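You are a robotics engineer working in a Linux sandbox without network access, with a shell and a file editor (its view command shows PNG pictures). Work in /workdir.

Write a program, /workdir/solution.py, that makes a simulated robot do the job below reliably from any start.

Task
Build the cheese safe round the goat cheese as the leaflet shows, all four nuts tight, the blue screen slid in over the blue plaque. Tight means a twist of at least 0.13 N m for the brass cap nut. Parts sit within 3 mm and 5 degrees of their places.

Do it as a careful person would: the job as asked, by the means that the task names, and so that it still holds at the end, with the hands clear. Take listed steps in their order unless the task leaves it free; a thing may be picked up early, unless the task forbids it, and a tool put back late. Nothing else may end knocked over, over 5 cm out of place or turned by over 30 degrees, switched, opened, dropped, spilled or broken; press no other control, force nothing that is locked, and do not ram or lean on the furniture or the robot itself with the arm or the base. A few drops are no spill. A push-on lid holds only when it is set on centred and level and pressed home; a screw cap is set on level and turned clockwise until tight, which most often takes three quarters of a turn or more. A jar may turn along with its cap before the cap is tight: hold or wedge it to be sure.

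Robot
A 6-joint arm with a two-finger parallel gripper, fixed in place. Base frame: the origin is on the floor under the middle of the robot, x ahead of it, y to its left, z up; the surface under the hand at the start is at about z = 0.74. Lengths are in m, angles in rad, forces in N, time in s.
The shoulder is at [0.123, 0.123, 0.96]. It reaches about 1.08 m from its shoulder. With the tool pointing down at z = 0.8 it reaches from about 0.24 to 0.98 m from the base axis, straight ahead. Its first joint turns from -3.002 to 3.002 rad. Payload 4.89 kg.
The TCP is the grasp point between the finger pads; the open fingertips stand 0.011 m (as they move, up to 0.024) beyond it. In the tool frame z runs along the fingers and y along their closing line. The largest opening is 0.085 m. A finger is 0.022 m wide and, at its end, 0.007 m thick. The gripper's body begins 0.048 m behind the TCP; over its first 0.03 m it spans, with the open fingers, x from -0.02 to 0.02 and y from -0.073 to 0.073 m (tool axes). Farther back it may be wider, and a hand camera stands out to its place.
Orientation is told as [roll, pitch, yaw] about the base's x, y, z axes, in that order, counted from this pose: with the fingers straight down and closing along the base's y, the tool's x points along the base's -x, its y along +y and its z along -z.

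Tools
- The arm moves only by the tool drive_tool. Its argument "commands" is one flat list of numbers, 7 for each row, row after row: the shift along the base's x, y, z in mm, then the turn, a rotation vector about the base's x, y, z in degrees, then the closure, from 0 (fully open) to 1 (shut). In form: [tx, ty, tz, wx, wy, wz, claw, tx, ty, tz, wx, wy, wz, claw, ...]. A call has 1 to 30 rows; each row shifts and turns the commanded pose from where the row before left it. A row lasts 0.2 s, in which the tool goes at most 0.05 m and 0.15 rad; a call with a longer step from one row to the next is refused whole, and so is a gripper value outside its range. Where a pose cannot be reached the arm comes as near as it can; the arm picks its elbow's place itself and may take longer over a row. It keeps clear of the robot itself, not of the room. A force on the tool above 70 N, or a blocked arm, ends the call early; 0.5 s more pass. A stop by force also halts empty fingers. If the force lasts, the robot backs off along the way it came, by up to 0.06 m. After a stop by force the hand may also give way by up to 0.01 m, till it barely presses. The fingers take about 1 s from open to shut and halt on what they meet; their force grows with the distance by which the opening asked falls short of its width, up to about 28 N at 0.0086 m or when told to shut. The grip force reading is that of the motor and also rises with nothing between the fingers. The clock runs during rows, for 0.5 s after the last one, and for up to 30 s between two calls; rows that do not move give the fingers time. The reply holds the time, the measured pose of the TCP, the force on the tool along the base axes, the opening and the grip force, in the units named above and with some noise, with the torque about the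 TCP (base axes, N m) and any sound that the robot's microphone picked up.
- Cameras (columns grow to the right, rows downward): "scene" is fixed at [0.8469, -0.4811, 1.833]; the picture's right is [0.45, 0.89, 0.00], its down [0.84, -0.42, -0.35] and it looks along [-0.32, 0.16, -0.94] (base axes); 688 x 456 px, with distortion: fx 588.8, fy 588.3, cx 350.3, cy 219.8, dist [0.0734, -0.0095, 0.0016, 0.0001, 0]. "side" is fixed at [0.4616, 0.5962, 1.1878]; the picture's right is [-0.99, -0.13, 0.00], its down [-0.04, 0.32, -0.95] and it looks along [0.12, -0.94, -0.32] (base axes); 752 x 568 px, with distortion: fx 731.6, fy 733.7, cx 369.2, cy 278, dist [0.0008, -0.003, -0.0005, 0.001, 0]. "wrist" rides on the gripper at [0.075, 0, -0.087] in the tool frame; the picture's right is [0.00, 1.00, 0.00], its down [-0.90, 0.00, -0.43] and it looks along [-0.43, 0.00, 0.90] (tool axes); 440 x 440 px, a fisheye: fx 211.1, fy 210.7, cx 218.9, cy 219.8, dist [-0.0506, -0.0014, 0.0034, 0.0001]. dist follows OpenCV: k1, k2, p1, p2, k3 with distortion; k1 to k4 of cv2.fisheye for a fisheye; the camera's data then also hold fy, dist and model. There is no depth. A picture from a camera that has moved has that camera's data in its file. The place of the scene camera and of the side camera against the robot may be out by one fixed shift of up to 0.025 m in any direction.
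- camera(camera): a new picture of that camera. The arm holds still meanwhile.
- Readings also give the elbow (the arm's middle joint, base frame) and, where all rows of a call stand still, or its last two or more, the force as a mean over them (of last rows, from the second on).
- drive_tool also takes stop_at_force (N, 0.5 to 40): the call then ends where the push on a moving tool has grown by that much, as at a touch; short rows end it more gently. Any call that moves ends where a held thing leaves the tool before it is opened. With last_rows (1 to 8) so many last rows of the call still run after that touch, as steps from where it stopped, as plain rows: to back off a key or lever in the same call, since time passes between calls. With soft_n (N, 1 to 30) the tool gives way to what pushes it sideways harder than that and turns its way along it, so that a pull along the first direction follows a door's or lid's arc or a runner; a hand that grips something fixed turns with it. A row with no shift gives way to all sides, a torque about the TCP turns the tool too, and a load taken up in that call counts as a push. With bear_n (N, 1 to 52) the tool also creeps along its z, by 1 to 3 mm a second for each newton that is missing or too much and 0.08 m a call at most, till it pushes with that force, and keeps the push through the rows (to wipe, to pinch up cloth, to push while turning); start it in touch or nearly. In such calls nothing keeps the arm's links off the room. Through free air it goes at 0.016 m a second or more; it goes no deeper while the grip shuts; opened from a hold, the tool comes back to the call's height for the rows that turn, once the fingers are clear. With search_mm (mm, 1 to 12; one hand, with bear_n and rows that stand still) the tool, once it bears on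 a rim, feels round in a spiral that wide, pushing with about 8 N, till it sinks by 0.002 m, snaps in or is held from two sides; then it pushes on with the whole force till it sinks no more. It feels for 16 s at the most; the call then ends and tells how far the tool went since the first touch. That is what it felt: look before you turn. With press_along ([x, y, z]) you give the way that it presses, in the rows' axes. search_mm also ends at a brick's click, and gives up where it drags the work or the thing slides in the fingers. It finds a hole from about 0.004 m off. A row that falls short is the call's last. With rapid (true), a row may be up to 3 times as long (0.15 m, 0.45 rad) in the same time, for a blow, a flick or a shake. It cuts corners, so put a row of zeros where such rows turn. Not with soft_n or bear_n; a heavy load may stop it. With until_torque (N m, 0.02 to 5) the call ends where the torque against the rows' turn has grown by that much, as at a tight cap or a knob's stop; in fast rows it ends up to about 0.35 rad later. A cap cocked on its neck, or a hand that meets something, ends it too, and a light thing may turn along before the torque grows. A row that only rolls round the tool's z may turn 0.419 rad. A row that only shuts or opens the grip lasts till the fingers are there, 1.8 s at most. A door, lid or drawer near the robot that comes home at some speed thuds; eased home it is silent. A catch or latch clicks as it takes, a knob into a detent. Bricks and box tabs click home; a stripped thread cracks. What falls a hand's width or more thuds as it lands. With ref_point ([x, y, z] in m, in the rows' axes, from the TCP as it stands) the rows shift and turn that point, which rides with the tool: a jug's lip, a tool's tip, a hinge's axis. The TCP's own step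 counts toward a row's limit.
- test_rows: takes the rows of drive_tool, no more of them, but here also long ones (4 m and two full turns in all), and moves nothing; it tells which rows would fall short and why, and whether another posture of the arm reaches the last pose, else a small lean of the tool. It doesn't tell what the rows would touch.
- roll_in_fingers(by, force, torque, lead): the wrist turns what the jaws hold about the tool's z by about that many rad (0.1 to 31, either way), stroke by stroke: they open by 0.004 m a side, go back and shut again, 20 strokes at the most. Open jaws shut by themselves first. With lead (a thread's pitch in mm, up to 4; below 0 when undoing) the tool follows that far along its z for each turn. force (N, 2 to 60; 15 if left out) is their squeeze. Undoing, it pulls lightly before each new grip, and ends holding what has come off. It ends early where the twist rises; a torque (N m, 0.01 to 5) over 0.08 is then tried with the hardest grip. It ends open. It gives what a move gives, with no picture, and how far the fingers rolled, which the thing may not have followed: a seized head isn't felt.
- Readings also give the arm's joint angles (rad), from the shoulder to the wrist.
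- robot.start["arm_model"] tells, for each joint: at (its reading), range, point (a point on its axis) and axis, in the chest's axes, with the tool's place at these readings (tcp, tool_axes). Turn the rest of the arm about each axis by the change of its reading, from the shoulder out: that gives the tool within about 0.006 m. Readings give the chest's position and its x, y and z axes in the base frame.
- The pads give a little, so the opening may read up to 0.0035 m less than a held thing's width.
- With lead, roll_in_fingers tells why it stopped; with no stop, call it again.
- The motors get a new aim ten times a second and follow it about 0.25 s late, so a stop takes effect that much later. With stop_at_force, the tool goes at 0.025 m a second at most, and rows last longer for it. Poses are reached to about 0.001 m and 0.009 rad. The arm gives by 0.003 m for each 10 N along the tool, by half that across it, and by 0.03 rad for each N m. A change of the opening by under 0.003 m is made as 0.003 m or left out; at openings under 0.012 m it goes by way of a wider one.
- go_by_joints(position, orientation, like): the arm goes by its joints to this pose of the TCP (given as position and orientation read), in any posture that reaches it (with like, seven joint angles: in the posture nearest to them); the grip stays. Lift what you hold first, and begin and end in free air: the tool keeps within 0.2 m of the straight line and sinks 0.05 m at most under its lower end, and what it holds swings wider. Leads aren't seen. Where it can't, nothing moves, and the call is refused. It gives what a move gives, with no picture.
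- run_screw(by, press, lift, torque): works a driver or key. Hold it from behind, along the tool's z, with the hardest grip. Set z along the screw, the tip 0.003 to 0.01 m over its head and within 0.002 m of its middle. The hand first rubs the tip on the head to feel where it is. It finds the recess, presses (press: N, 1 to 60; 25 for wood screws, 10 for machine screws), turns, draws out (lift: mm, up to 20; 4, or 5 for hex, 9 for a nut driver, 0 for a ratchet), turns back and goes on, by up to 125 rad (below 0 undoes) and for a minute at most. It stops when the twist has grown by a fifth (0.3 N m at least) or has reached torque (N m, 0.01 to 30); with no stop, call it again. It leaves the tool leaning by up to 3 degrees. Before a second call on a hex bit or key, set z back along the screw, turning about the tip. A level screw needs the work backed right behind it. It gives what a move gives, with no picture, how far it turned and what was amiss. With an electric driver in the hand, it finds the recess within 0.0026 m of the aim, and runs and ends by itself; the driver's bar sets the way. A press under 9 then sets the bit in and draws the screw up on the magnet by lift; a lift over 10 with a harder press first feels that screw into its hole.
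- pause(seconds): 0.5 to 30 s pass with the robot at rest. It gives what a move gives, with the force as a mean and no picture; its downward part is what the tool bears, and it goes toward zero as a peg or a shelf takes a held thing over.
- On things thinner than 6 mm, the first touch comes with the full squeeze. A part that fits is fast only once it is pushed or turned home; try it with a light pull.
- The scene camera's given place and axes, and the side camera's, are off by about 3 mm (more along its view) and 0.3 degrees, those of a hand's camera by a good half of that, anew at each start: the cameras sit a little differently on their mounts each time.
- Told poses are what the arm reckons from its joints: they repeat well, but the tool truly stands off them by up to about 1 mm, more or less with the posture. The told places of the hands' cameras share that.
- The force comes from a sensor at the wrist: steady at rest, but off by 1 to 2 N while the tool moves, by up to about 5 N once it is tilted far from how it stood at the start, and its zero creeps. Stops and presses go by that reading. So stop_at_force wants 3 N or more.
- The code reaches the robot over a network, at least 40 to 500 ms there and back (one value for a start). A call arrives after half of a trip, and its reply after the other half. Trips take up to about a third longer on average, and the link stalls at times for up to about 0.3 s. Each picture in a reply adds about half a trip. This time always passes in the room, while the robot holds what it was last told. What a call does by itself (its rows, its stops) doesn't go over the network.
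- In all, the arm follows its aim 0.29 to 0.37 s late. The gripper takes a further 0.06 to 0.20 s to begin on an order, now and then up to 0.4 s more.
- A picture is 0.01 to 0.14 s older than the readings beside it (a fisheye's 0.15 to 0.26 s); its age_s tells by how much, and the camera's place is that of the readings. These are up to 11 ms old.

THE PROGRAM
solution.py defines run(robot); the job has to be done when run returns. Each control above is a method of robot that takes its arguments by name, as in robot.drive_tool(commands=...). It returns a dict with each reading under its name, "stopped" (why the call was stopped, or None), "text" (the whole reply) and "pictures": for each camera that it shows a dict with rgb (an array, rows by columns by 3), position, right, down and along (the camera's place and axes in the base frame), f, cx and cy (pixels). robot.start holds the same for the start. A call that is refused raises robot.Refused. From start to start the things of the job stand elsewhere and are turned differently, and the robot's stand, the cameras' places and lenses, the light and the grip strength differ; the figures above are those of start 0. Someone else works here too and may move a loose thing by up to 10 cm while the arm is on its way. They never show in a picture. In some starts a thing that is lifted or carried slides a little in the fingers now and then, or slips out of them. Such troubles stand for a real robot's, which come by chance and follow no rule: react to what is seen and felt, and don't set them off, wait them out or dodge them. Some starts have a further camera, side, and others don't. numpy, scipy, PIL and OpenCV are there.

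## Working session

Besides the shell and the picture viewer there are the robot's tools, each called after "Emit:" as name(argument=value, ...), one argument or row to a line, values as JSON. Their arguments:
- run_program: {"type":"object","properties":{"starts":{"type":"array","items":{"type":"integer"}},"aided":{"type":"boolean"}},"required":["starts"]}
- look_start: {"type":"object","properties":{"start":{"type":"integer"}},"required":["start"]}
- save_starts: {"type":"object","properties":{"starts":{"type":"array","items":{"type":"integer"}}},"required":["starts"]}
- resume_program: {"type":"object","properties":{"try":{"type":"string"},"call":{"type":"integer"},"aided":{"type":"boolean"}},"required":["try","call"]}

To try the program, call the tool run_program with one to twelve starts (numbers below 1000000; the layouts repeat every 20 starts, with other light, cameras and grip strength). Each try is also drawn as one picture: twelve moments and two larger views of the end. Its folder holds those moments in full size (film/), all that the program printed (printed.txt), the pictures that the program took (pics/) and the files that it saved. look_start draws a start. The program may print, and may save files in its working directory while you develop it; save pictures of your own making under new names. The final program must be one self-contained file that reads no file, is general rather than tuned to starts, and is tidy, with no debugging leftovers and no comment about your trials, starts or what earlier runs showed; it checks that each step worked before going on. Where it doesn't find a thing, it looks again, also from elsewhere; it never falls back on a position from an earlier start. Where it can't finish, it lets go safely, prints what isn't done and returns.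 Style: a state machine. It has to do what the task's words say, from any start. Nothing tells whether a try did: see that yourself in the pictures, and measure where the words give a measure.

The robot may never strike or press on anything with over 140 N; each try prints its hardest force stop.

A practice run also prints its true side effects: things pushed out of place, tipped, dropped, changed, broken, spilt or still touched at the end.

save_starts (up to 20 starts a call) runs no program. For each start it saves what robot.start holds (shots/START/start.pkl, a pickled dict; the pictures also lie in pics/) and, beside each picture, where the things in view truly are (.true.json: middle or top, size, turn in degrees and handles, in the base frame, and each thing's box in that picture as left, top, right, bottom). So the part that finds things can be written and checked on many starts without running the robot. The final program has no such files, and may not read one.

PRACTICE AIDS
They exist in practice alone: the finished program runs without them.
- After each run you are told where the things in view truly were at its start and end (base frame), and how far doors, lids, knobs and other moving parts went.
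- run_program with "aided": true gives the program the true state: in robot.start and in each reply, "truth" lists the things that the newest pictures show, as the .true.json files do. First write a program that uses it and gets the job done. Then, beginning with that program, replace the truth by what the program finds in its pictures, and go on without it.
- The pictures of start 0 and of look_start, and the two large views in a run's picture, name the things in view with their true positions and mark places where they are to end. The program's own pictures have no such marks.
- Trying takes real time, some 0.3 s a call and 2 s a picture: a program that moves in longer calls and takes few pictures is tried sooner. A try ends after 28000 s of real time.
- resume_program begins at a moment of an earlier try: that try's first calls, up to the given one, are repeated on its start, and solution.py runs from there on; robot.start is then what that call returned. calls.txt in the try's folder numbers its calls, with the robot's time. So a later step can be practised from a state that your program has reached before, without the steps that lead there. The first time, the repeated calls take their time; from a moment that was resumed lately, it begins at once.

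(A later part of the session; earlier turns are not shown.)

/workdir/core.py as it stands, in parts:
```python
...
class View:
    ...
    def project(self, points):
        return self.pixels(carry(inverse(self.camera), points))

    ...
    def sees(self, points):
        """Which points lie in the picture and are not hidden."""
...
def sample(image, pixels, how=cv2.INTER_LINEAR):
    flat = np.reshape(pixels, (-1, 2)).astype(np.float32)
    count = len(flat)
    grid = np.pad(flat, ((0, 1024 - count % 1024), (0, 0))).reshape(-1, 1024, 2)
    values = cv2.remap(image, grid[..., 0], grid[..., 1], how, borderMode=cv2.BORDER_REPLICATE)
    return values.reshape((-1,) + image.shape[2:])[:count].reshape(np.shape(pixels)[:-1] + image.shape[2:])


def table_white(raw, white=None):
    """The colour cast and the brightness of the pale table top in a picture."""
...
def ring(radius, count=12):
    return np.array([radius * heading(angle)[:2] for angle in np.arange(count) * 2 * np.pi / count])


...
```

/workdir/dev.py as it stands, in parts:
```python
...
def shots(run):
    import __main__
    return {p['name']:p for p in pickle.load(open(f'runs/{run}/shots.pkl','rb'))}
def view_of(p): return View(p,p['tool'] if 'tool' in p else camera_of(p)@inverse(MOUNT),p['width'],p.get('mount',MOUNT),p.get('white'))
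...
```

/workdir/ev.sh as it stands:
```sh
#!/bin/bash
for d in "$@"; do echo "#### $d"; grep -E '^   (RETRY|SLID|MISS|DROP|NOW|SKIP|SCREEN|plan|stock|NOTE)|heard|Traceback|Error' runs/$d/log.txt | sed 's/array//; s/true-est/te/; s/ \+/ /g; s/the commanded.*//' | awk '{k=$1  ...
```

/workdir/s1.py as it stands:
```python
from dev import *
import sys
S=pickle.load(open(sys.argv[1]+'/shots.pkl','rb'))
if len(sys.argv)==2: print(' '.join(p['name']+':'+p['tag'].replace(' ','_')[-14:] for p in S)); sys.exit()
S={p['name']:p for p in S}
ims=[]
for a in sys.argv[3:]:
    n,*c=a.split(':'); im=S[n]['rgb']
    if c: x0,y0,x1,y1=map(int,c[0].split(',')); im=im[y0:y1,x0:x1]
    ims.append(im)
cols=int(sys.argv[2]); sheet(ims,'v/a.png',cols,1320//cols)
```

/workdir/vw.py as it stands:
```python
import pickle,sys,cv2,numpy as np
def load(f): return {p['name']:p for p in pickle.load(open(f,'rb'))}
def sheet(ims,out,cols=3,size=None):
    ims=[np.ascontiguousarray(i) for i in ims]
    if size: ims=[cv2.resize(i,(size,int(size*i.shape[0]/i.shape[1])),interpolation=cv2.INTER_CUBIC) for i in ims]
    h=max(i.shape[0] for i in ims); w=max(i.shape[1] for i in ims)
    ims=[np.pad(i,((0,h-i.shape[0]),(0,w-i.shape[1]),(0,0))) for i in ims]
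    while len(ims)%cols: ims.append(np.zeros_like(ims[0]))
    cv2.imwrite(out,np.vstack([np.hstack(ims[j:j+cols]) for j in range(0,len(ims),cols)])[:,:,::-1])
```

```bash
cd /workdir; W=170 ./ev.sh 027_start16 027_start18 027_start19 027_start1 027_start100 | grep -v "NOTE\|plan\|as it seemed\|gripped anew" | head -120
```

```text
#### 027_start16
 stock [4, 1, 3, 1, 4, 1] True
 MISS post LIFT #64 (-0.1 -0.2 0.0 | 0 0 0) True te (([ 0.76, 0.8 , -2.52]), 0)
 MISS post ALIGN #66 (-0.1 -0.1 0.0 | 0 0 0) True te (([ 1.33, 0.64, -2.68]), 0)
 MISS post ALIGN #69 (-0.1 -0.0 -0.0 | -0 1 0) True te (([ 1.01, 0.56, -2.71]), 0)
 MISS post INSERT #78 (-0.1 -0.0 0.1 | 0 -0 -0) True te (([ 1.16, 0.36, -2.87]), 0)
 MISS post INSERT #81 (-0.0 -0.0 0.2 | 0 1 -0) True te (([ 1.13, 0.87, -2.73]), 0)
 MISS post ALIGN #97 (-0.1 -0.2 0.2 | 1 -0 -0) True te (([ 1.42, 0.57, -2.5 ]), 1)
 MISS post INSERT #131 (0.0 0.0 -0.1 | -0 0 0) True te (([ 1.35, 0.5 , -2.61]), 0)
 MISS cheese ALIGN #155 (-0.0 0.0 0.0 | 0 0 0) True te (([ 1.36, -0.04, -2.68]), 0)
 SCREEN OFF #180 [-0.34 0.55 3.28] 0
 SCREEN OFF #203 [-0.68 0.55 -2.89] 0
 SCREEN OFF #221 [ 0.77 -0.01 -2.55] 0
 SCREEN OFF #232 [-11.51 -0.73 -1.95] 0
 SCREEN OFF #235 [-10.42 -0.4 0.76] 2
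 SCREEN OFF #238 [-10.03 0.36 0.68] 1
 SCREEN OFF #242 [-9.83 -0.12 1.01] 2
 SCREEN OFF #245 [-9.73 -0.36 0.99] 2
 SCREEN OFF #251 [-10.12 -0.78 0.95] 2
 SCREEN OFF #256 [-9.88 -0.73 1.42] 2
 SCREEN OFF #260 [-10.37 0.15 0.82] 2
 SCREEN OFF #267 [-9.48 -0.58 0.77] 2
 SCREEN OFF #274 [-10.25 -0.06 0.75] 2
 RETRY fly screen SLIDE_IN -> PARK #278 it does not go in
 SCREEN OFF #288 [-21.31 0.24 -2.52] 0
 SCREEN OFF #290 [-21.2 -0.38 -2.48] 0
 RETRY fly screen ALIGN -> PARK #292 it has slid in the fingers
 SCREEN OFF #302 [-31.38 0.44 -2.52] 0
 SCREEN OFF #304 [-31.54 -0.38 -2.39] 0
 RETRY fly screen ALIGN -> PARK #306 it has slid in the fingers
 SCREEN OFF #316 [-23.56 0.27 -2.77] 0
 SCREEN OFF #318 [-24.11 -0.22 -2.27] 0
 RETRY fly screen ALIGN -> PARK #320 it has slid in the fingers
 SCREEN OFF #330 [-20.43 0.61 -2.99] 0
 SCREEN OFF #332 [-21.18 -0.42 -2.6 ] 0
 RETRY fly screen ALIGN -> PARK #334 it has slid in the fingers
 SCREEN OFF #344 [-30.28 0.33 -2.8 ] 0
 SCREEN OFF #346 [-30.15 -0.04 -2.26] 0
 RETRY fly screen ALIGN -> PARK #348 it has slid in the fingers
 SCREEN OFF #358 [-39.99 -0.33 -2.65] 0
 SCREEN OFF #360 [-37.57 0.19 0.97] 4
 RETRY fly screen ALIGN -> PARK #362 it has slid in the fingers
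 SCREEN OFF #372 [-37.01 -0.4 -3.06] 0
 SCREEN OFF #374 [-36.75 -0.15 -2.4 ] 0
 RETRY fly screen ALIGN -> PARK #376 it has slid in the fingers
 SCREEN OFF #386 [-35.96 0.05 -2.37] 0
 SCREEN OFF #388 [-35.09 0.17 -2.5 ] 0
 RETRY fly screen ALIGN -> PARK #390 it has slid in the fingers
 SCREEN OFF #400 [-45.17 -0.29 -2.89] 0
 SCREEN OFF #402 [-44.17 -0.2 -0.65] 2
 RETRY fly screen ALIGN -> PARK #404 it has slid in the fingers
 SCREEN OFF #414 [-38.45 0.4 -2.65] 0
 SCREEN OFF #416 [-38.5 -0.4 -2.96] 0
 RETRY fly screen ALIGN -> PARK #418 it has slid in the fingers
 SCREEN OFF #428 [-49.05 0.12 -2.2 ] 0
 SCREEN OFF #430 [-49.05 -0.36 -2.8 ] 0
 RETRY fly screen ALIGN -> PARK #432 it has slid in the fingers
 SCREEN OFF #442 [-58.88 0.19 -2.41] 0
 SCREEN OFF #444 [-58.95 -0.12 -2.3 ] 0
 RETRY fly screen ALIGN -> PARK #446 it has slid in the fingers
 SCREEN OFF #456 [-65.19 0.54 -2.94] 0
 SCREEN OFF #458 [-64.49 0.37 -3.21] 0
 RETRY fly screen ALIGN -> PARK #460 it has slid in the fingers
 SCREEN OFF #470 [-75.4 -0.55 -2.02] 0
 SCREEN OFF #472 [-74.97 -0.98 -2.51] 0
 RETRY fly screen ALIGN -> PARK #474 it has slid in the fingers
 RETRY fly screen GRASP -> LOCATE #483 the fingers missed it
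 RETRY fly screen LOCATE -> SURVEY #485 it is not where it was
 stock [0, 0, 0, 1, 4, 1] True
 RETRY fly screen CHOOSE -> SURVEY #507 none is seen
 stock [0, 0, 0, 1, 4, 1] True
 RETRY fly screen CHOOSE -> SURVEY #530 none is seen
 SKIP fly screen
 MISS nut LIFT #564 (-0.0 0.0 0.0 | 0 0 0) True te (([ 0.89, -0.12, -2.82]), 0)
 MISS nut ALIGN #567 (-0.0 0.0 0.0 | 0 0 0) True te (([ 1.36, -0.16, -2.53]), 0)
 MISS nut LIFT #590 (-0.0 0.0 0.0 | 0 0 0) True te (([ 0.47, -0.41, -2.72]), 0)
 MISS nut ALIGN #595 (-0.0 0.0 0.0 | 0 0 0) True te (([ 0.8 , 0.44, -2.54]), 0)
 MISS nut LIFT #614 (0.0 0.0 0.0 | 0 0 0) True te (([ 1.05, 0.1 , -2.59]), 0)
 MISS nut LIFT #642 (0.0 0.0 0.0 | 0 0 0) True te (([-0.21, -0.5 , -2.58]), 0)
 MISS nut ALIGN #645 (0.0 0.0 0.0 | 0 0 0) True te (([ 0.15, -0.03, -2.59]), 1)
 MISS nut ALIGN #648 (0.0 0.0 0.0 | 0 0 0) True te (([-0.41, -0.04, -2.54]), 1)
 RETRY blue screen LOCATE -> SURVEY #665 it is not where it was
 stock [0, 0, 0, 0, 0, 0] True
 RETRY blue screen CHOOSE -> SURVEY #688 none is seen
 stock [0, 0, 0, 0, 0, 0] True
 RETRY blue screen CHOOSE -> SURVEY #710 none is seen
 SKIP blue screen
#### 027_start18
 stock [4, 1, 3, 1, 4, 1] True
 SCREEN OFF #208 [-7.71 -0.03 -0.77] 0
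 SCREEN OFF #210 [-8.35 -0.12 -0.46] 0
 SCREEN OFF #213 [-7.92 -0.75 -0.79] 0
 SCREEN OFF #218 [-8.4 -0.27 -0.89] 0
 SCREEN OFF #222 [-8.08 -0.4 -1.16] 0
 SCREEN OFF #226 [-7.56 -0.1 -0.94] 0
 SCREEN OFF #232 [-7.89 -0.63 -0.88] 0
 SCREEN OFF #236 [-7.65 -0.27 -1.17] 0
 SCREEN OFF #243 [-8.06 -0.31 -0.96] 0
 SCREEN OFF #248 [-7.92 -0.13 -1.18] 0
 RETRY fly screen SLIDE_IN -> PARK #251 it does not go in
 RETRY nut LIFT -> RECOVER #378 stopped in row 7: the held thing left the tool; 
 DROP nut from [ 594.3 -486.09 34.37] origin [ 593.91 -486.41] base [ 399.47 -385.51] t 2.3
 NOW [([0.623, -0.487, 0.749], 90)]
#### 027_start19
 stock [4, 1, 3, 1, 4, 1] True
 RETRY post LIFT -> RECOVER #135 stopped in row 7: the held thing left the tool; 
 DROP post from [ 399.29 -273.24 34.52] origin [ 399.66 -272.63] base [ 522.58 -397.04] t 2.0
 NOW [([0.4, -0.274, 0.802], 0)]
 SCREEN OFF #249 [-7.06 -0.28 -0.98] 0
 SCREEN OFF #251 [-7.35 -0.28 -0.2 ] 0
 SCREEN OFF #254 [-7.18 0.01 -0.46] 0
 SCREEN OFF #257 [-7.02 0.06 -0.54] 0
 SCREEN OFF #260 [-7.07 -0.02 -0.55] 0
 SCREEN OFF #265 [-7.11 -0.06 -0.83] 0
 SCREEN OFF #269 [-7.56 0.2 -0.42] 0
 SCREEN OFF #273 [-7.71 0.29 -1.2 ] 0
 SCREEN OFF #277 [-7.49 -0.16 -0.68] 0
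 SCREEN OFF #283 [-5.85 0.29 -0.78] 1
 RETRY fly screen SLIDE_IN -> PARK #286 it does not go in
 SCREEN OFF #296 [-15.05 -0.02 -0.77] 0
```

```bash
cd /workdir && python3 s1.py runs/027_start102 | cut -c1-900; python3 s1.py runs/027_start102 4 2 4 6 14 16 26 28 30
```

```text
2:FIND_BASE: 4:CALIBRATE: 6:FIND_BASE: 8:CALIBRATE: 10:CALIBRATE: 12:CALIBRATE: 14:CALIBRATE: 16:CALIBRATE: 18:SURVEY: 20:SURVEY: 22:SURVEY: 24:SURVEY: 26:SURVEY: 28:SURVEY: 30:SURVEY: 32:SURVEY: 34:SURVEY: 36:SURVEY: 38:SURVEY: 40:FIND_PLAQUE: 42:FIND_PLAQUE: 44:LOCATE:post 46:APPROACH:post 49:GRASP:post 51:LIFT:post 53:ALIGN:post 56:ALIGN:post 64:VERIFY:post 66:LOCATE:post 68:APPROACH:post 71:GRASP:post 73:LIFT:post 75:ALIGN:post 78:ALIGN:post 83:INSERT:post 89:INSERT:post 94:VERIFY:post 96:LOCATE:post 98:APPROACH:post 101:GRASP:post 103:LIFT:post 105:ALIGN:post 108:ALIGN:post 115:INSERT:post 121:VERIFY:post 123:LOCATE:post 125:APPROACH:post 128:GRASP:post 130:LIFT:post 132:ALIGN:post 135:ALIGN:post 141:INSERT:post 144:INSERT:post 148:INSERT:post 152:INSERT:post 157:VERIFY:post 159:SURVEY:cheese 161:SURVEY:cheese 163:SURVEY:cheese 165:SURVEY:cheese 167:SURVEY:cheese 169:SURVEY:cheese 1
```

View /workdir/v/a.png

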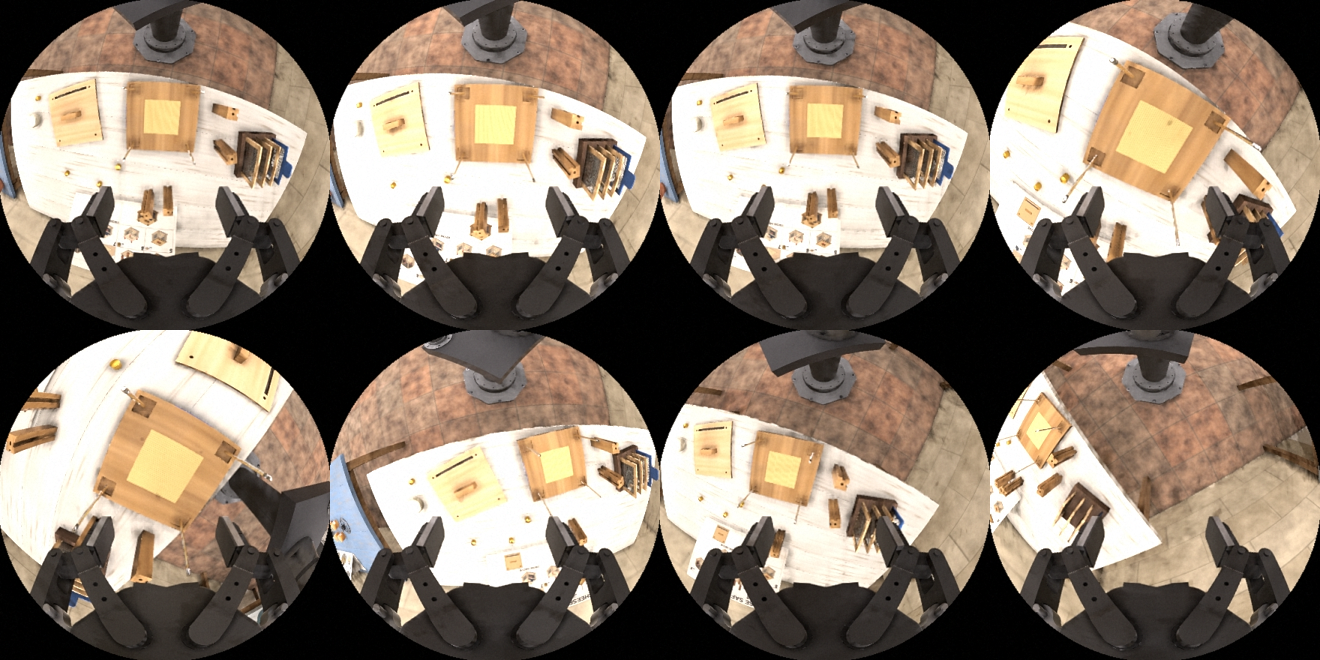

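Emit:
save_starts(
  starts=[102,1000,1001,1002,1003,1004,1005,1006,1007,1008,1009,1010,1011,1012,1013,1014,1015,1016,1017,1018],
)

```text
shots/102: start.pkl, pics/000_scene.true.json, pics/000_wrist.true.json, pics/000_side.true.json
shots/1000: start.pkl, pics/000_scene.true.json, pics/000_wrist.true.json, pics/000_side.true.json
shots/1001: start.pkl, pics/000_scene.true.json, pics/000_wrist.true.json, pics/000_side.true.json
shots/1002: start.pkl, pics/000_scene.true.json, pics/000_wrist.true.json, pics/000_side.true.json
shots/1003: start.pkl, pics/000_scene.true.json, pics/000_wrist.true.json, pics/000_side.true.json
shots/1004: start.pkl, pics/000_scene.true.json, pics/000_wrist.true.json, pics/000_side.true.json
shots/1005: start.pkl, pics/000_scene.true.json, pics/000_wrist.true.json, pics/000_side.true.json
shots/1006: start.pkl, pics/000_scene.true.json, pics/000_wrist.true.json, pics/000_side.true.json
shots/1007: start.pkl, pics/000_scene.true.json, pics/000_wrist.true.json, pics/000_side.true.json
shots/1008: start.pkl, pics/000_scene.true.json, pics/000_wrist.true.json, pics/000_side.true.json
shots/1009: start.pkl, pics/000_scene.true.json, pics/000_wrist.true.json, pics/000_side.true.json
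shots/1010: start.pkl, pics/000_scene.true.json, pics/000_wrist.true.json, pics/000_side.true.json
shots/1011: start.pkl, pics/000_scene.true.json, pics/000_wrist.true.json, pics/000_side.true.json
shots/1012: start.pkl, pics/000_scene.true.json, pics/000_wrist.true.json, pics/000_side.true.json
shots/1013: start.pkl, pics/000_scene.true.json, pics/000_wrist.true.json, pics/000_side.true.json
shots/1014: start.pkl, pics/000_scene.true.json, pics/000_wrist.true.json, pics/000_side.true.json
shots/1015: start.pkl, pics/000_scene.true.json, pics/000_wrist.true.json, pics/000_side.true.json
shots/1016: start.pkl, pics/000_scene.true.json, pics/000_wrist.true.json, pics/000_side.true.json
shots/1017: start.pkl, pics/000_scene.true.json, pics/000_wrist.true.json, pics/000_side.true.json
shots/1018: start.pkl, pics/000_scene.true.json, pics/000_wrist.true.json, pics/000_side.true.json
```

Emit:
save_starts(
  starts=[1019,1020,1021,1022,1023,1024,1025,1026,1027,1028,1029,1030,1031,1032,1033,1034,1035,1036,1037,1038],
)

```text
shots/1019: start.pkl, pics/000_scene.true.json, pics/000_wrist.true.json, pics/000_side.true.json
shots/1020: start.pkl, pics/000_scene.true.json, pics/000_wrist.true.json, pics/000_side.true.json
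shots/1021: start.pkl, pics/000_scene.true.json, pics/000_wrist.true.json, pics/000_side.true.json
shots/1022: start.pkl, pics/000_scene.true.json, pics/000_wrist.true.json, pics/000_side.true.json
shots/1023: start.pkl, pics/000_scene.true.json, pics/000_wrist.true.json, pics/000_side.true.json
shots/1024: start.pkl, pics/000_scene.true.json, pics/000_wrist.true.json, pics/000_side.true.json
shots/1025: start.pkl, pics/000_scene.true.json, pics/000_wrist.true.json, pics/000_side.true.json
shots/1026: start.pkl, pics/000_scene.true.json, pics/000_wrist.true.json, pics/000_side.true.json
shots/1027: start.pkl, pics/000_scene.true.json, pics/000_wrist.true.json, pics/000_side.true.json
shots/1028: start.pkl, pics/000_scene.true.json, pics/000_wrist.true.json, pics/000_side.true.json
shots/1029: start.pkl, pics/000_scene.true.json, pics/000_wrist.true.json, pics/000_side.true.json
shots/1030: start.pkl, pics/000_scene.true.json, pics/000_wrist.true.json, pics/000_side.true.json
shots/1031: start.pkl, pics/000_scene.true.json, pics/000_wrist.true.json, pics/000_side.true.json
shots/1032: start.pkl, pics/000_scene.true.json, pics/000_wrist.true.json, pics/000_side.true.json
shots/1033: start.pkl, pics/000_scene.true.json, pics/000_wrist.true.json, pics/000_side.true.json
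shots/1034: start.pkl, pics/000_scene.true.json, pics/000_wrist.true.json, pics/000_side.true.json
shots/1035: start.pkl, pics/000_scene.true.json, pics/000_wrist.true.json, pics/000_side.true.json
shots/1036: start.pkl, pics/000_scene.true.json, pics/000_wrist.true.json, pics/000_side.true.json
shots/1037: start.pkl, pics/000_scene.true.json, pics/000_wrist.true.json, pics/000_side.true.json
shots/1038: start.pkl, pics/000_scene.true.json, pics/000_wrist.true.json, pics/000_side.true.json
```

Emit:
save_starts(
  starts=[1039,1040,1041,1042,1043,1044,1045,1046,1047,1048,1049,1050,1051,1052,1053,1054,1055,1056,1057,1058],
)

```text
shots/1039: start.pkl, pics/000_scene.true.json, pics/000_wrist.true.json, pics/000_side.true.json
shots/1040: start.pkl, pics/000_scene.true.json, pics/000_wrist.true.json, pics/000_side.true.json
shots/1041: start.pkl, pics/000_scene.true.json, pics/000_wrist.true.json, pics/000_side.true.json
shots/1042: start.pkl, pics/000_scene.true.json, pics/000_wrist.true.json, pics/000_side.true.json
shots/1043: start.pkl, pics/000_scene.true.json, pics/000_wrist.true.json, pics/000_side.true.json
shots/1044: start.pkl, pics/000_scene.true.json, pics/000_wrist.true.json, pics/000_side.true.json
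shots/1045: start.pkl, pics/000_scene.true.json, pics/000_wrist.true.json, pics/000_side.true.json
shots/1046: start.pkl, pics/000_scene.true.json, pics/000_wrist.true.json, pics/000_side.true.json
shots/1047: start.pkl, pics/000_scene.true.json, pics/000_wrist.true.json, pics/000_side.true.json
shots/1048: start.pkl, pics/000_scene.true.json, pics/000_wrist.true.json, pics/000_side.true.json
shots/1049: start.pkl, pics/000_scene.true.json, pics/000_wrist.true.json, pics/000_side.true.json
shots/1050: start.pkl, pics/000_scene.true.json, pics/000_wrist.true.json, pics/000_side.true.json
shots/1051: start.pkl, pics/000_scene.true.json, pics/000_wrist.true.json, pics/000_side.true.json
shots/1052: start.pkl, pics/000_scene.true.json, pics/000_wrist.true.json, pics/000_side.true.json
shots/1053: start.pkl, pics/000_scene.true.json, pics/000_wrist.true.json, pics/000_side.true.json
shots/1054: start.pkl, pics/000_scene.true.json, pics/000_wrist.true.json, pics/000_side.true.json
shots/1055: start.pkl, pics/000_scene.true.json, pics/000_wrist.true.json, pics/000_side.true.json
shots/1056: start.pkl, pics/000_scene.true.json, pics/000_wrist.true.json, pics/000_side.true.json
shots/1057: start.pkl, pics/000_scene.true.json, pics/000_wrist.true.json, pics/000_side.true.json
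shots/1058: start.pkl, pics/000_scene.true.json, pics/000_wrist.true.json, pics/000_side.true.json
```

```bash
cd /workdir && cat > t11.py <<'E'
from dev import *
import glob
rows=[];ims=[]
for d in sorted(glob.glob('shots/*'),key=lambda d:int(d[6:])):
    st=pickle.load(open(d+'/start.pkl','rb')); r=[d[6:]]
    for c in ('wrist','scene'):
        im=st['pictures'][c]['rgb'].astype(float); m=im.max(2)>12
        if c=='wrist':
            yy,xx=np.mgrid[:im.shape[0],:im.shape[1]]; m=np.hypot(yy-220,xx-220)<210
        w,b=table_white(im.astype(np.float32))
        r+=['%s mean %.0f tb %.0f w %s clip %.2f'%(c[0],im[m].mean(),b,w,(im[m].max(1)>=252).mean())]
    rows.append((st['pictures']['wrist']['rgb'].mean(),r,st['pictures']['wrist']['rgb'],st['pictures']['wrist']['rgb'].shape))
rows.sort(key=lambda r:-r[0])
for r in rows[:14]+rows[30:33]+rows[-6:]: print(*r[1],r[3])
print(len(rows))
sheet([r[2] for r in rows[:10]+rows[-5:]],'v/a.png',5,264)
E
python3 t11.py
```

```text
102 w mean 143 tb 239 w [1.06 1.01 0.93] clip 0.17 s mean 141 tb 203 w [1.   1.01 0.99] clip 0.01 (440, 440, 3)
1003 w mean 143 tb 215 w [1.05 1.02 0.93] clip 0.00 s mean 171 tb 242 w [1.02 1.02 0.95] clip 0.15 (440, 440, 3)
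1036 w mean 137 tb 233 w [1.02 1.01 0.97] clip 0.04 s mean 122 tb 156 w [1.03 1.01 0.96] clip 0.00 (440, 440, 3)
1019 w mean 136 tb 245 w [1.03 1.01 0.96] clip 0.09 s mean 135 tb 180 w [1.01 1.02 0.97] clip 0.01 (440, 440, 3)
1047 w mean 132 tb 249 w [1.02 1.02 0.95] clip 0.23 s mean 104 tb 138 w [1.07 1.01 0.91] clip 0.00 (440, 440, 3)
1046 w mean 133 tb 212 w [1.07 1.   0.93] clip 0.00 s mean 147 tb 196 w [1.02 1.01 0.97] clip 0.04 (440, 440, 3)
1008 w mean 131 tb 191 w [1.05 1.   0.95] clip 0.00 s mean 151 tb 190 w [1.03 1.01 0.96] clip 0.01 (440, 440, 3)
1017 w mean 127 tb 210 w [1.02 1.   0.99] clip 0.00 s mean 125 tb 190 w [0.96 1.01 1.03] clip 0.00 (440, 440, 3)
1023 w mean 124 tb 181 w [1.03 1.01 0.97] clip 0.00 s mean 132 tb 170 w [1.06 1.01 0.93] clip 0.00 (440, 440, 3)
1057 w mean 126 tb 197 w [1.06 1.02 0.93] clip 0.00 s mean 135 tb 176 w [1.03 1.02 0.96] clip 0.00 (440, 440, 3)
16 w mean 124 tb 190 w [1.09 1.   0.9 ] clip 0.00 s mean 120 tb 160 w [1.08 1.   0.91] clip 0.00 (440, 440, 3)
1010 w mean 124 tb 193 w [1.06 1.   0.94] clip 0.00 s mean 141 tb 192 w [1.04 1.01 0.95] clip 0.00 (440, 440, 3)
2 w mean 124 tb 211 w [1.   1.01 0.98] clip 0.00 s mean 134 tb 177 w [1.02 1.01 0.97] clip 0.00 (440, 440, 3)
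14 w mean 122 tb 192 w [1.   1.03 0.98] clip 0.00 s mean 126 tb 179 w [1.05 1.01 0.93] clip 0.00 (440, 440, 3)
1035 w mean 110 tb 198 w [1.03 1.01 0.96] clip 0.00 s mean 134 tb 185 w [1.02 1.01 0.97] clip 0.00 (440, 440, 3)
19 w mean 109 tb 207 w [1.02 1.01 0.96] clip 0.00 s mean 106 tb 144 w [1.04 1.01 0.95] clip 0.00 (440, 440, 3)
1028 w mean 111 tb 174 w [1.01 1.   1.  ] clip 0.00 s mean 108 tb 146 w [1.05 1.01 0.94] clip 0.00 (440, 440, 3)
1031 w mean 88 tb 152 w [0.97 1.02 1.01] clip 0.00 s mean 101 tb 138 w [1.   1.02 0.99] clip 0.00 (440, 440, 3)
1041 w mean 81 tb 146 w [1.06 1.   0.94] clip 0.00 s mean 97 tb 135 w [1.1  0.99 0.91] clip 0.00 (440, 440, 3)
1006 w mean 80 tb 133 w [0.99 1.01 1.  ] clip 0.00 s mean 103 tb 133 w [0.98 1.01 1.  ] clip 0.00 (440, 440, 3)
1002 w mean 79 tb 147 w [1.02 1.03 0.95] clip 0.00 s mean 115 tb 159 w [1.01 1.03 0.96] clip 0.00 (440, 440, 3)
1016 w mean 72 tb 122 w [1.08 1.   0.92] clip 0.00 s mean 108 tb 142 w [1.06 1.01 0.93] clip 0.00 (440, 440, 3)
1011 w mean 68 tb 109 w [1.07 0.99 0.94] clip 0.00 s mean 102 tb 153 w [0.96 1.01 1.03] clip 0.00 (440, 440, 3)
80
```

```bash
cd /workdir && grep stock runs/027_start102/log.txt; cat > t12.py <<'E'
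from dev import *
import sys
yy,xx=np.mgrid[:440,:440]; m=np.hypot(yy-220,xx-220)<215
S=shots('027_start102')
for n,p in list(S.items())[:34]:
    im=p['rgb'].astype(float); lin=(im/255)**2.2
    v=view_of(p); hand=(v.clear==0)&m
    print(n,p['tag'],'z %.2f r %.2f'%(v.tool[2,3]-0.74,np.linalg.norm(v.tool[:2,3])),'mean %.0f lin %.3f med %.0f'%(im[m].mean(),lin[m].mean(),np.median(im[m])),'clipR %.2f clipB %.2f'%((im[m][:,0]>=250).mean(),(im[m][:,2]>=250).mean()),'hand %.0f'%np.median(im[400:425,180:260]), 'w',v.white)
E
python3 t12.py
```

```text
   stock [4, 0, 3, 0, 4, 1] True
   stock [0, 0, 3, 0, 4, 1] True
   stock [0, 0, 0, 0, 4, 1] True
2 FIND_BASE: z 0.38 r 0.56 mean 150 lin 0.427 med 152 clipR 0.28 clipB 0.03 hand 37 w [1.02 1.01 0.96]
4 CALIBRATE: z 0.32 r 0.55 mean 165 lin 0.505 med 175 clipR 0.38 clipB 0.23 hand 36 w [1. 1. 1.]
6 FIND_BASE: z 0.38 r 0.55 mean 156 lin 0.458 med 159 clipR 0.32 clipB 0.12 hand 34 w [1.02 1.01 0.96]
8 CALIBRATE: z 0.32 r 0.55 mean 153 lin 0.443 med 155 clipR 0.31 clipB 0.07 hand 31 w [1.01 1.01 0.98]
10 CALIBRATE: z 0.19 r 0.55 mean 149 lin 0.431 med 153 clipR 0.31 clipB 0.01 hand 27 w [1.03 1.02 0.96]
12 CALIBRATE: z 0.19 r 0.55 mean 150 lin 0.430 med 153 clipR 0.28 clipB 0.05 hand 28 w [1.02 1.01 0.97]
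14 CALIBRATE: z 0.19 r 0.55 mean 160 lin 0.473 med 165 clipR 0.34 clipB 0.14 hand 39 w [1. 1. 1.]
16 CALIBRATE: z 0.19 r 0.55 mean 155 lin 0.460 med 159 clipR 0.34 clipB 0.12 hand 44 w [1.   1.   0.99]
18 SURVEY: z 0.38 r 0.65 mean 152 lin 0.428 med 154 clipR 0.26 clipB 0.06 hand 43 w [1.02 1.01 0.96]
20 SURVEY: z 0.38 r 0.65 mean 171 lin 0.541 med 191 clipR 0.42 clipB 0.21 hand 40 w [1.02 1.01 0.96]
22 SURVEY: z 0.38 r 0.65 mean 164 lin 0.497 med 177 clipR 0.36 clipB 0.09 hand 44 w [1.02 1.01 0.96]
24 SURVEY: z 0.38 r 0.48 mean 143 lin 0.381 med 138 clipR 0.21 clipB 0.10 hand 39 w [1.02 1.01 0.96]
26 SURVEY: z 0.38 r 0.48 mean 159 lin 0.468 med 158 clipR 0.34 clipB 0.19 hand 39 w [1.02 1.01 0.96]
28 SURVEY: z 0.38 r 0.48 mean 143 lin 0.386 med 136 clipR 0.24 clipB 0.03 hand 35 w [1.02 1.01 0.96]
30 SURVEY: z 0.38 r 0.48 mean 134 lin 0.330 med 130 clipR 0.14 clipB 0.07 hand 44 w [1.02 1.01 0.96]
32 SURVEY: z 0.38 r 0.78 mean 133 lin 0.326 med 134 clipR 0.11 clipB 0.00 hand 36 w [1.02 1.01 0.96]
34 SURVEY: z 0.38 r 0.78 mean 169 lin 0.524 med 187 clipR 0.39 clipB 0.09 hand 38 w [1.02 1.01 0.96]
36 SURVEY: z 0.38 r 0.78 mean 182 lin 0.601 med 225 clipR 0.50 clipB 0.25 hand 43 w [1.02 1.01 0.96]
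38 SURVEY: z 0.38 r 0.78 mean 162 lin 0.487 med 177 clipR 0.32 clipB 0.13 hand 40 w [1.02 1.01 0.96]
40 FIND_PLAQUE: z 0.22 r 0.40 mean 131 lin 0.331 med 120 clipR 0.19 clipB 0.06 hand 32 w [1.02 1.01 0.96]
42 FIND_PLAQUE: z 0.22 r 0.56 mean 154 lin 0.449 med 161 clipR 0.35 clipB 0.02 hand 39 w [1.02 1.01 0.96]
44 LOCATE:post z 0.22 r 0.57 mean 141 lin 0.377 med 138 clipR 0.21 clipB 0.01 hand 33 w [1.02 1.01 0.96]
46 APPROACH:post z 0.17 r 0.54 mean 125 lin 0.302 med 116 clipR 0.11 clipB 0.00 hand 34 w [1.02 1.01 0.96]
49 GRASP:post z 0.11 r 0.54 mean 116 lin 0.262 med 105 clipR 0.07 clipB 0.00 hand 28 w [1.02 1.01 0.96]
51 LIFT:post z 0.15 r 0.54 mean 133 lin 0.342 med 122 clipR 0.20 clipB 0.04 hand 37 w [1.02 1.01 0.96]
53 ALIGN:post z 0.31 r 0.63 mean 164 lin 0.511 med 180 clipR 0.41 clipB 0.21 hand 36 w [1.02 1.01 0.96]
56 ALIGN:post z 0.27 r 0.63 mean 166 lin 0.525 med 186 clipR 0.43 clipB 0.23 hand 32 w [1.02 1.01 0.96]
64 VERIFY:post z 0.26 r 0.58 mean 153 lin 0.448 med 156 clipR 0.32 clipB 0.08 hand 34 w [1.02 1.01 0.96]
66 LOCATE:post z 0.22 r 0.68 mean 160 lin 0.493 med 173 clipR 0.38 clipB 0.20 hand 37 w [1.02 1.01 0.96]
68 APPROACH:post z 0.17 r 0.65 mean 153 lin 0.454 med 156 clipR 0.33 clipB 0.12 hand 31 w [1.02 1.01 0.96]
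71 GRASP:post z 0.11 r 0.66 mean 142 lin 0.400 med 138 clipR 0.26 clipB 0.01 hand 29 w [1.02 1.01 0.96]
73 LIFT:post z 0.15 r 0.65 mean 134 lin 0.360 med 127 clipR 0.18 clipB 0.00 hand 25 w [1.02 1.01 0.96]
75 ALIGN:post z 0.31 r 0.64 mean 158 lin 0.475 med 164 clipR 0.35 clipB 0.17 hand 38 w [1.02 1.01 0.96]
78 ALIGN:post z 0.27 r 0.64 mean 160 lin 0.489 med 169 clipR 0.38 clipB 0.21 hand 40 w [1.02 1.01 0.96]
```

```bash
cd /workdir && cat > t12.py <<'E'
from dev import *
ims=[]
for run in ('027_start102','027_start16','027_start3'):
  S=shots(run); T=[x for p in S.values() for x in p['read'].get('truth',[]) if x['name']=='dry goat cheese'][0]
  c=np.array(T['centre']); L=[]
  for n,p in S.items():
    if not p['tag'].startswith(('SURVEY','LOCATE:cheese','APPROACH:cheese')): continue
    v=view_of(p)
    if v.sees(c[None])[0]: L.append((np.linalg.norm(v.eye-c),n))
  L.sort()
  for d,n in (L[:4] if '102' not in run else L[0:8:2]):
    p=S[n]; v=view_of(p); u=v.project(c).astype(int); h=int(14/d); im=np.pad(p['rgb'],((99,99),(99,99),(0,0)))[99+u[1]-h:99+u[1]+h,99+u[0]-h:99+u[0]+h]
    ims.append(cv2.resize(im,(330,330),interpolation=cv2.INTER_CUBIC))
    top=sample(p['rgb'].astype(np.float32),v.project(c+np.array([[x,y,0.016] for x,y in ring(0.012)]))).mean(0)
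    tab=sample(p['rgb'].astype(np.float32),v.project(c+np.array([[x,y,-0.016] for x,y in ring(0.08,24)])))
    print(run,n,'%.2f'%d,top,np.median(tab,0))
sheet(ims,'v/a.png',4,330)
E
python3 t12.py
```

```text
027_start102 38 0.46 [254.64 254.57 253.92] [254.57 254.29 248.61]
027_start102 285 0.46 [254.2  253.94 232.84] [253.47 243.87 228.6 ]
027_start102 163 0.49 [254.6  254.75 254.64] [254.75 254.53 253.68]
027_start102 177 0.53 [254.31 254.23 251.47] [254.13 253.83 252.85]
027_start16 148 0.16 [152.85 136.07 110.3 ] [170.04 156.32 140.36]
027_start16 146 0.30 [190.38 170.45 142.11] [176.01 161.67 144.7 ]
027_start16 694 0.46 [181.   166.29 148.42] [184.32 168.8  151.75]
027_start16 672 0.46 [197.86 181.83 162.44] [199.98 184.03 165.84]
027_start3 174 0.16 [154.57 146.18 131.75] [166.01 162.7  158.98]
027_start3 172 0.30 [196.39 186.8  170.16] [183.37 180.22 176.9 ]
027_start3 34 0.45 [196.35 187.02 170.69] [179.4  174.87 171.84]
027_start3 18 0.49 [213.42 204.17 187.3 ] [189.74 186.24 183.31]
```

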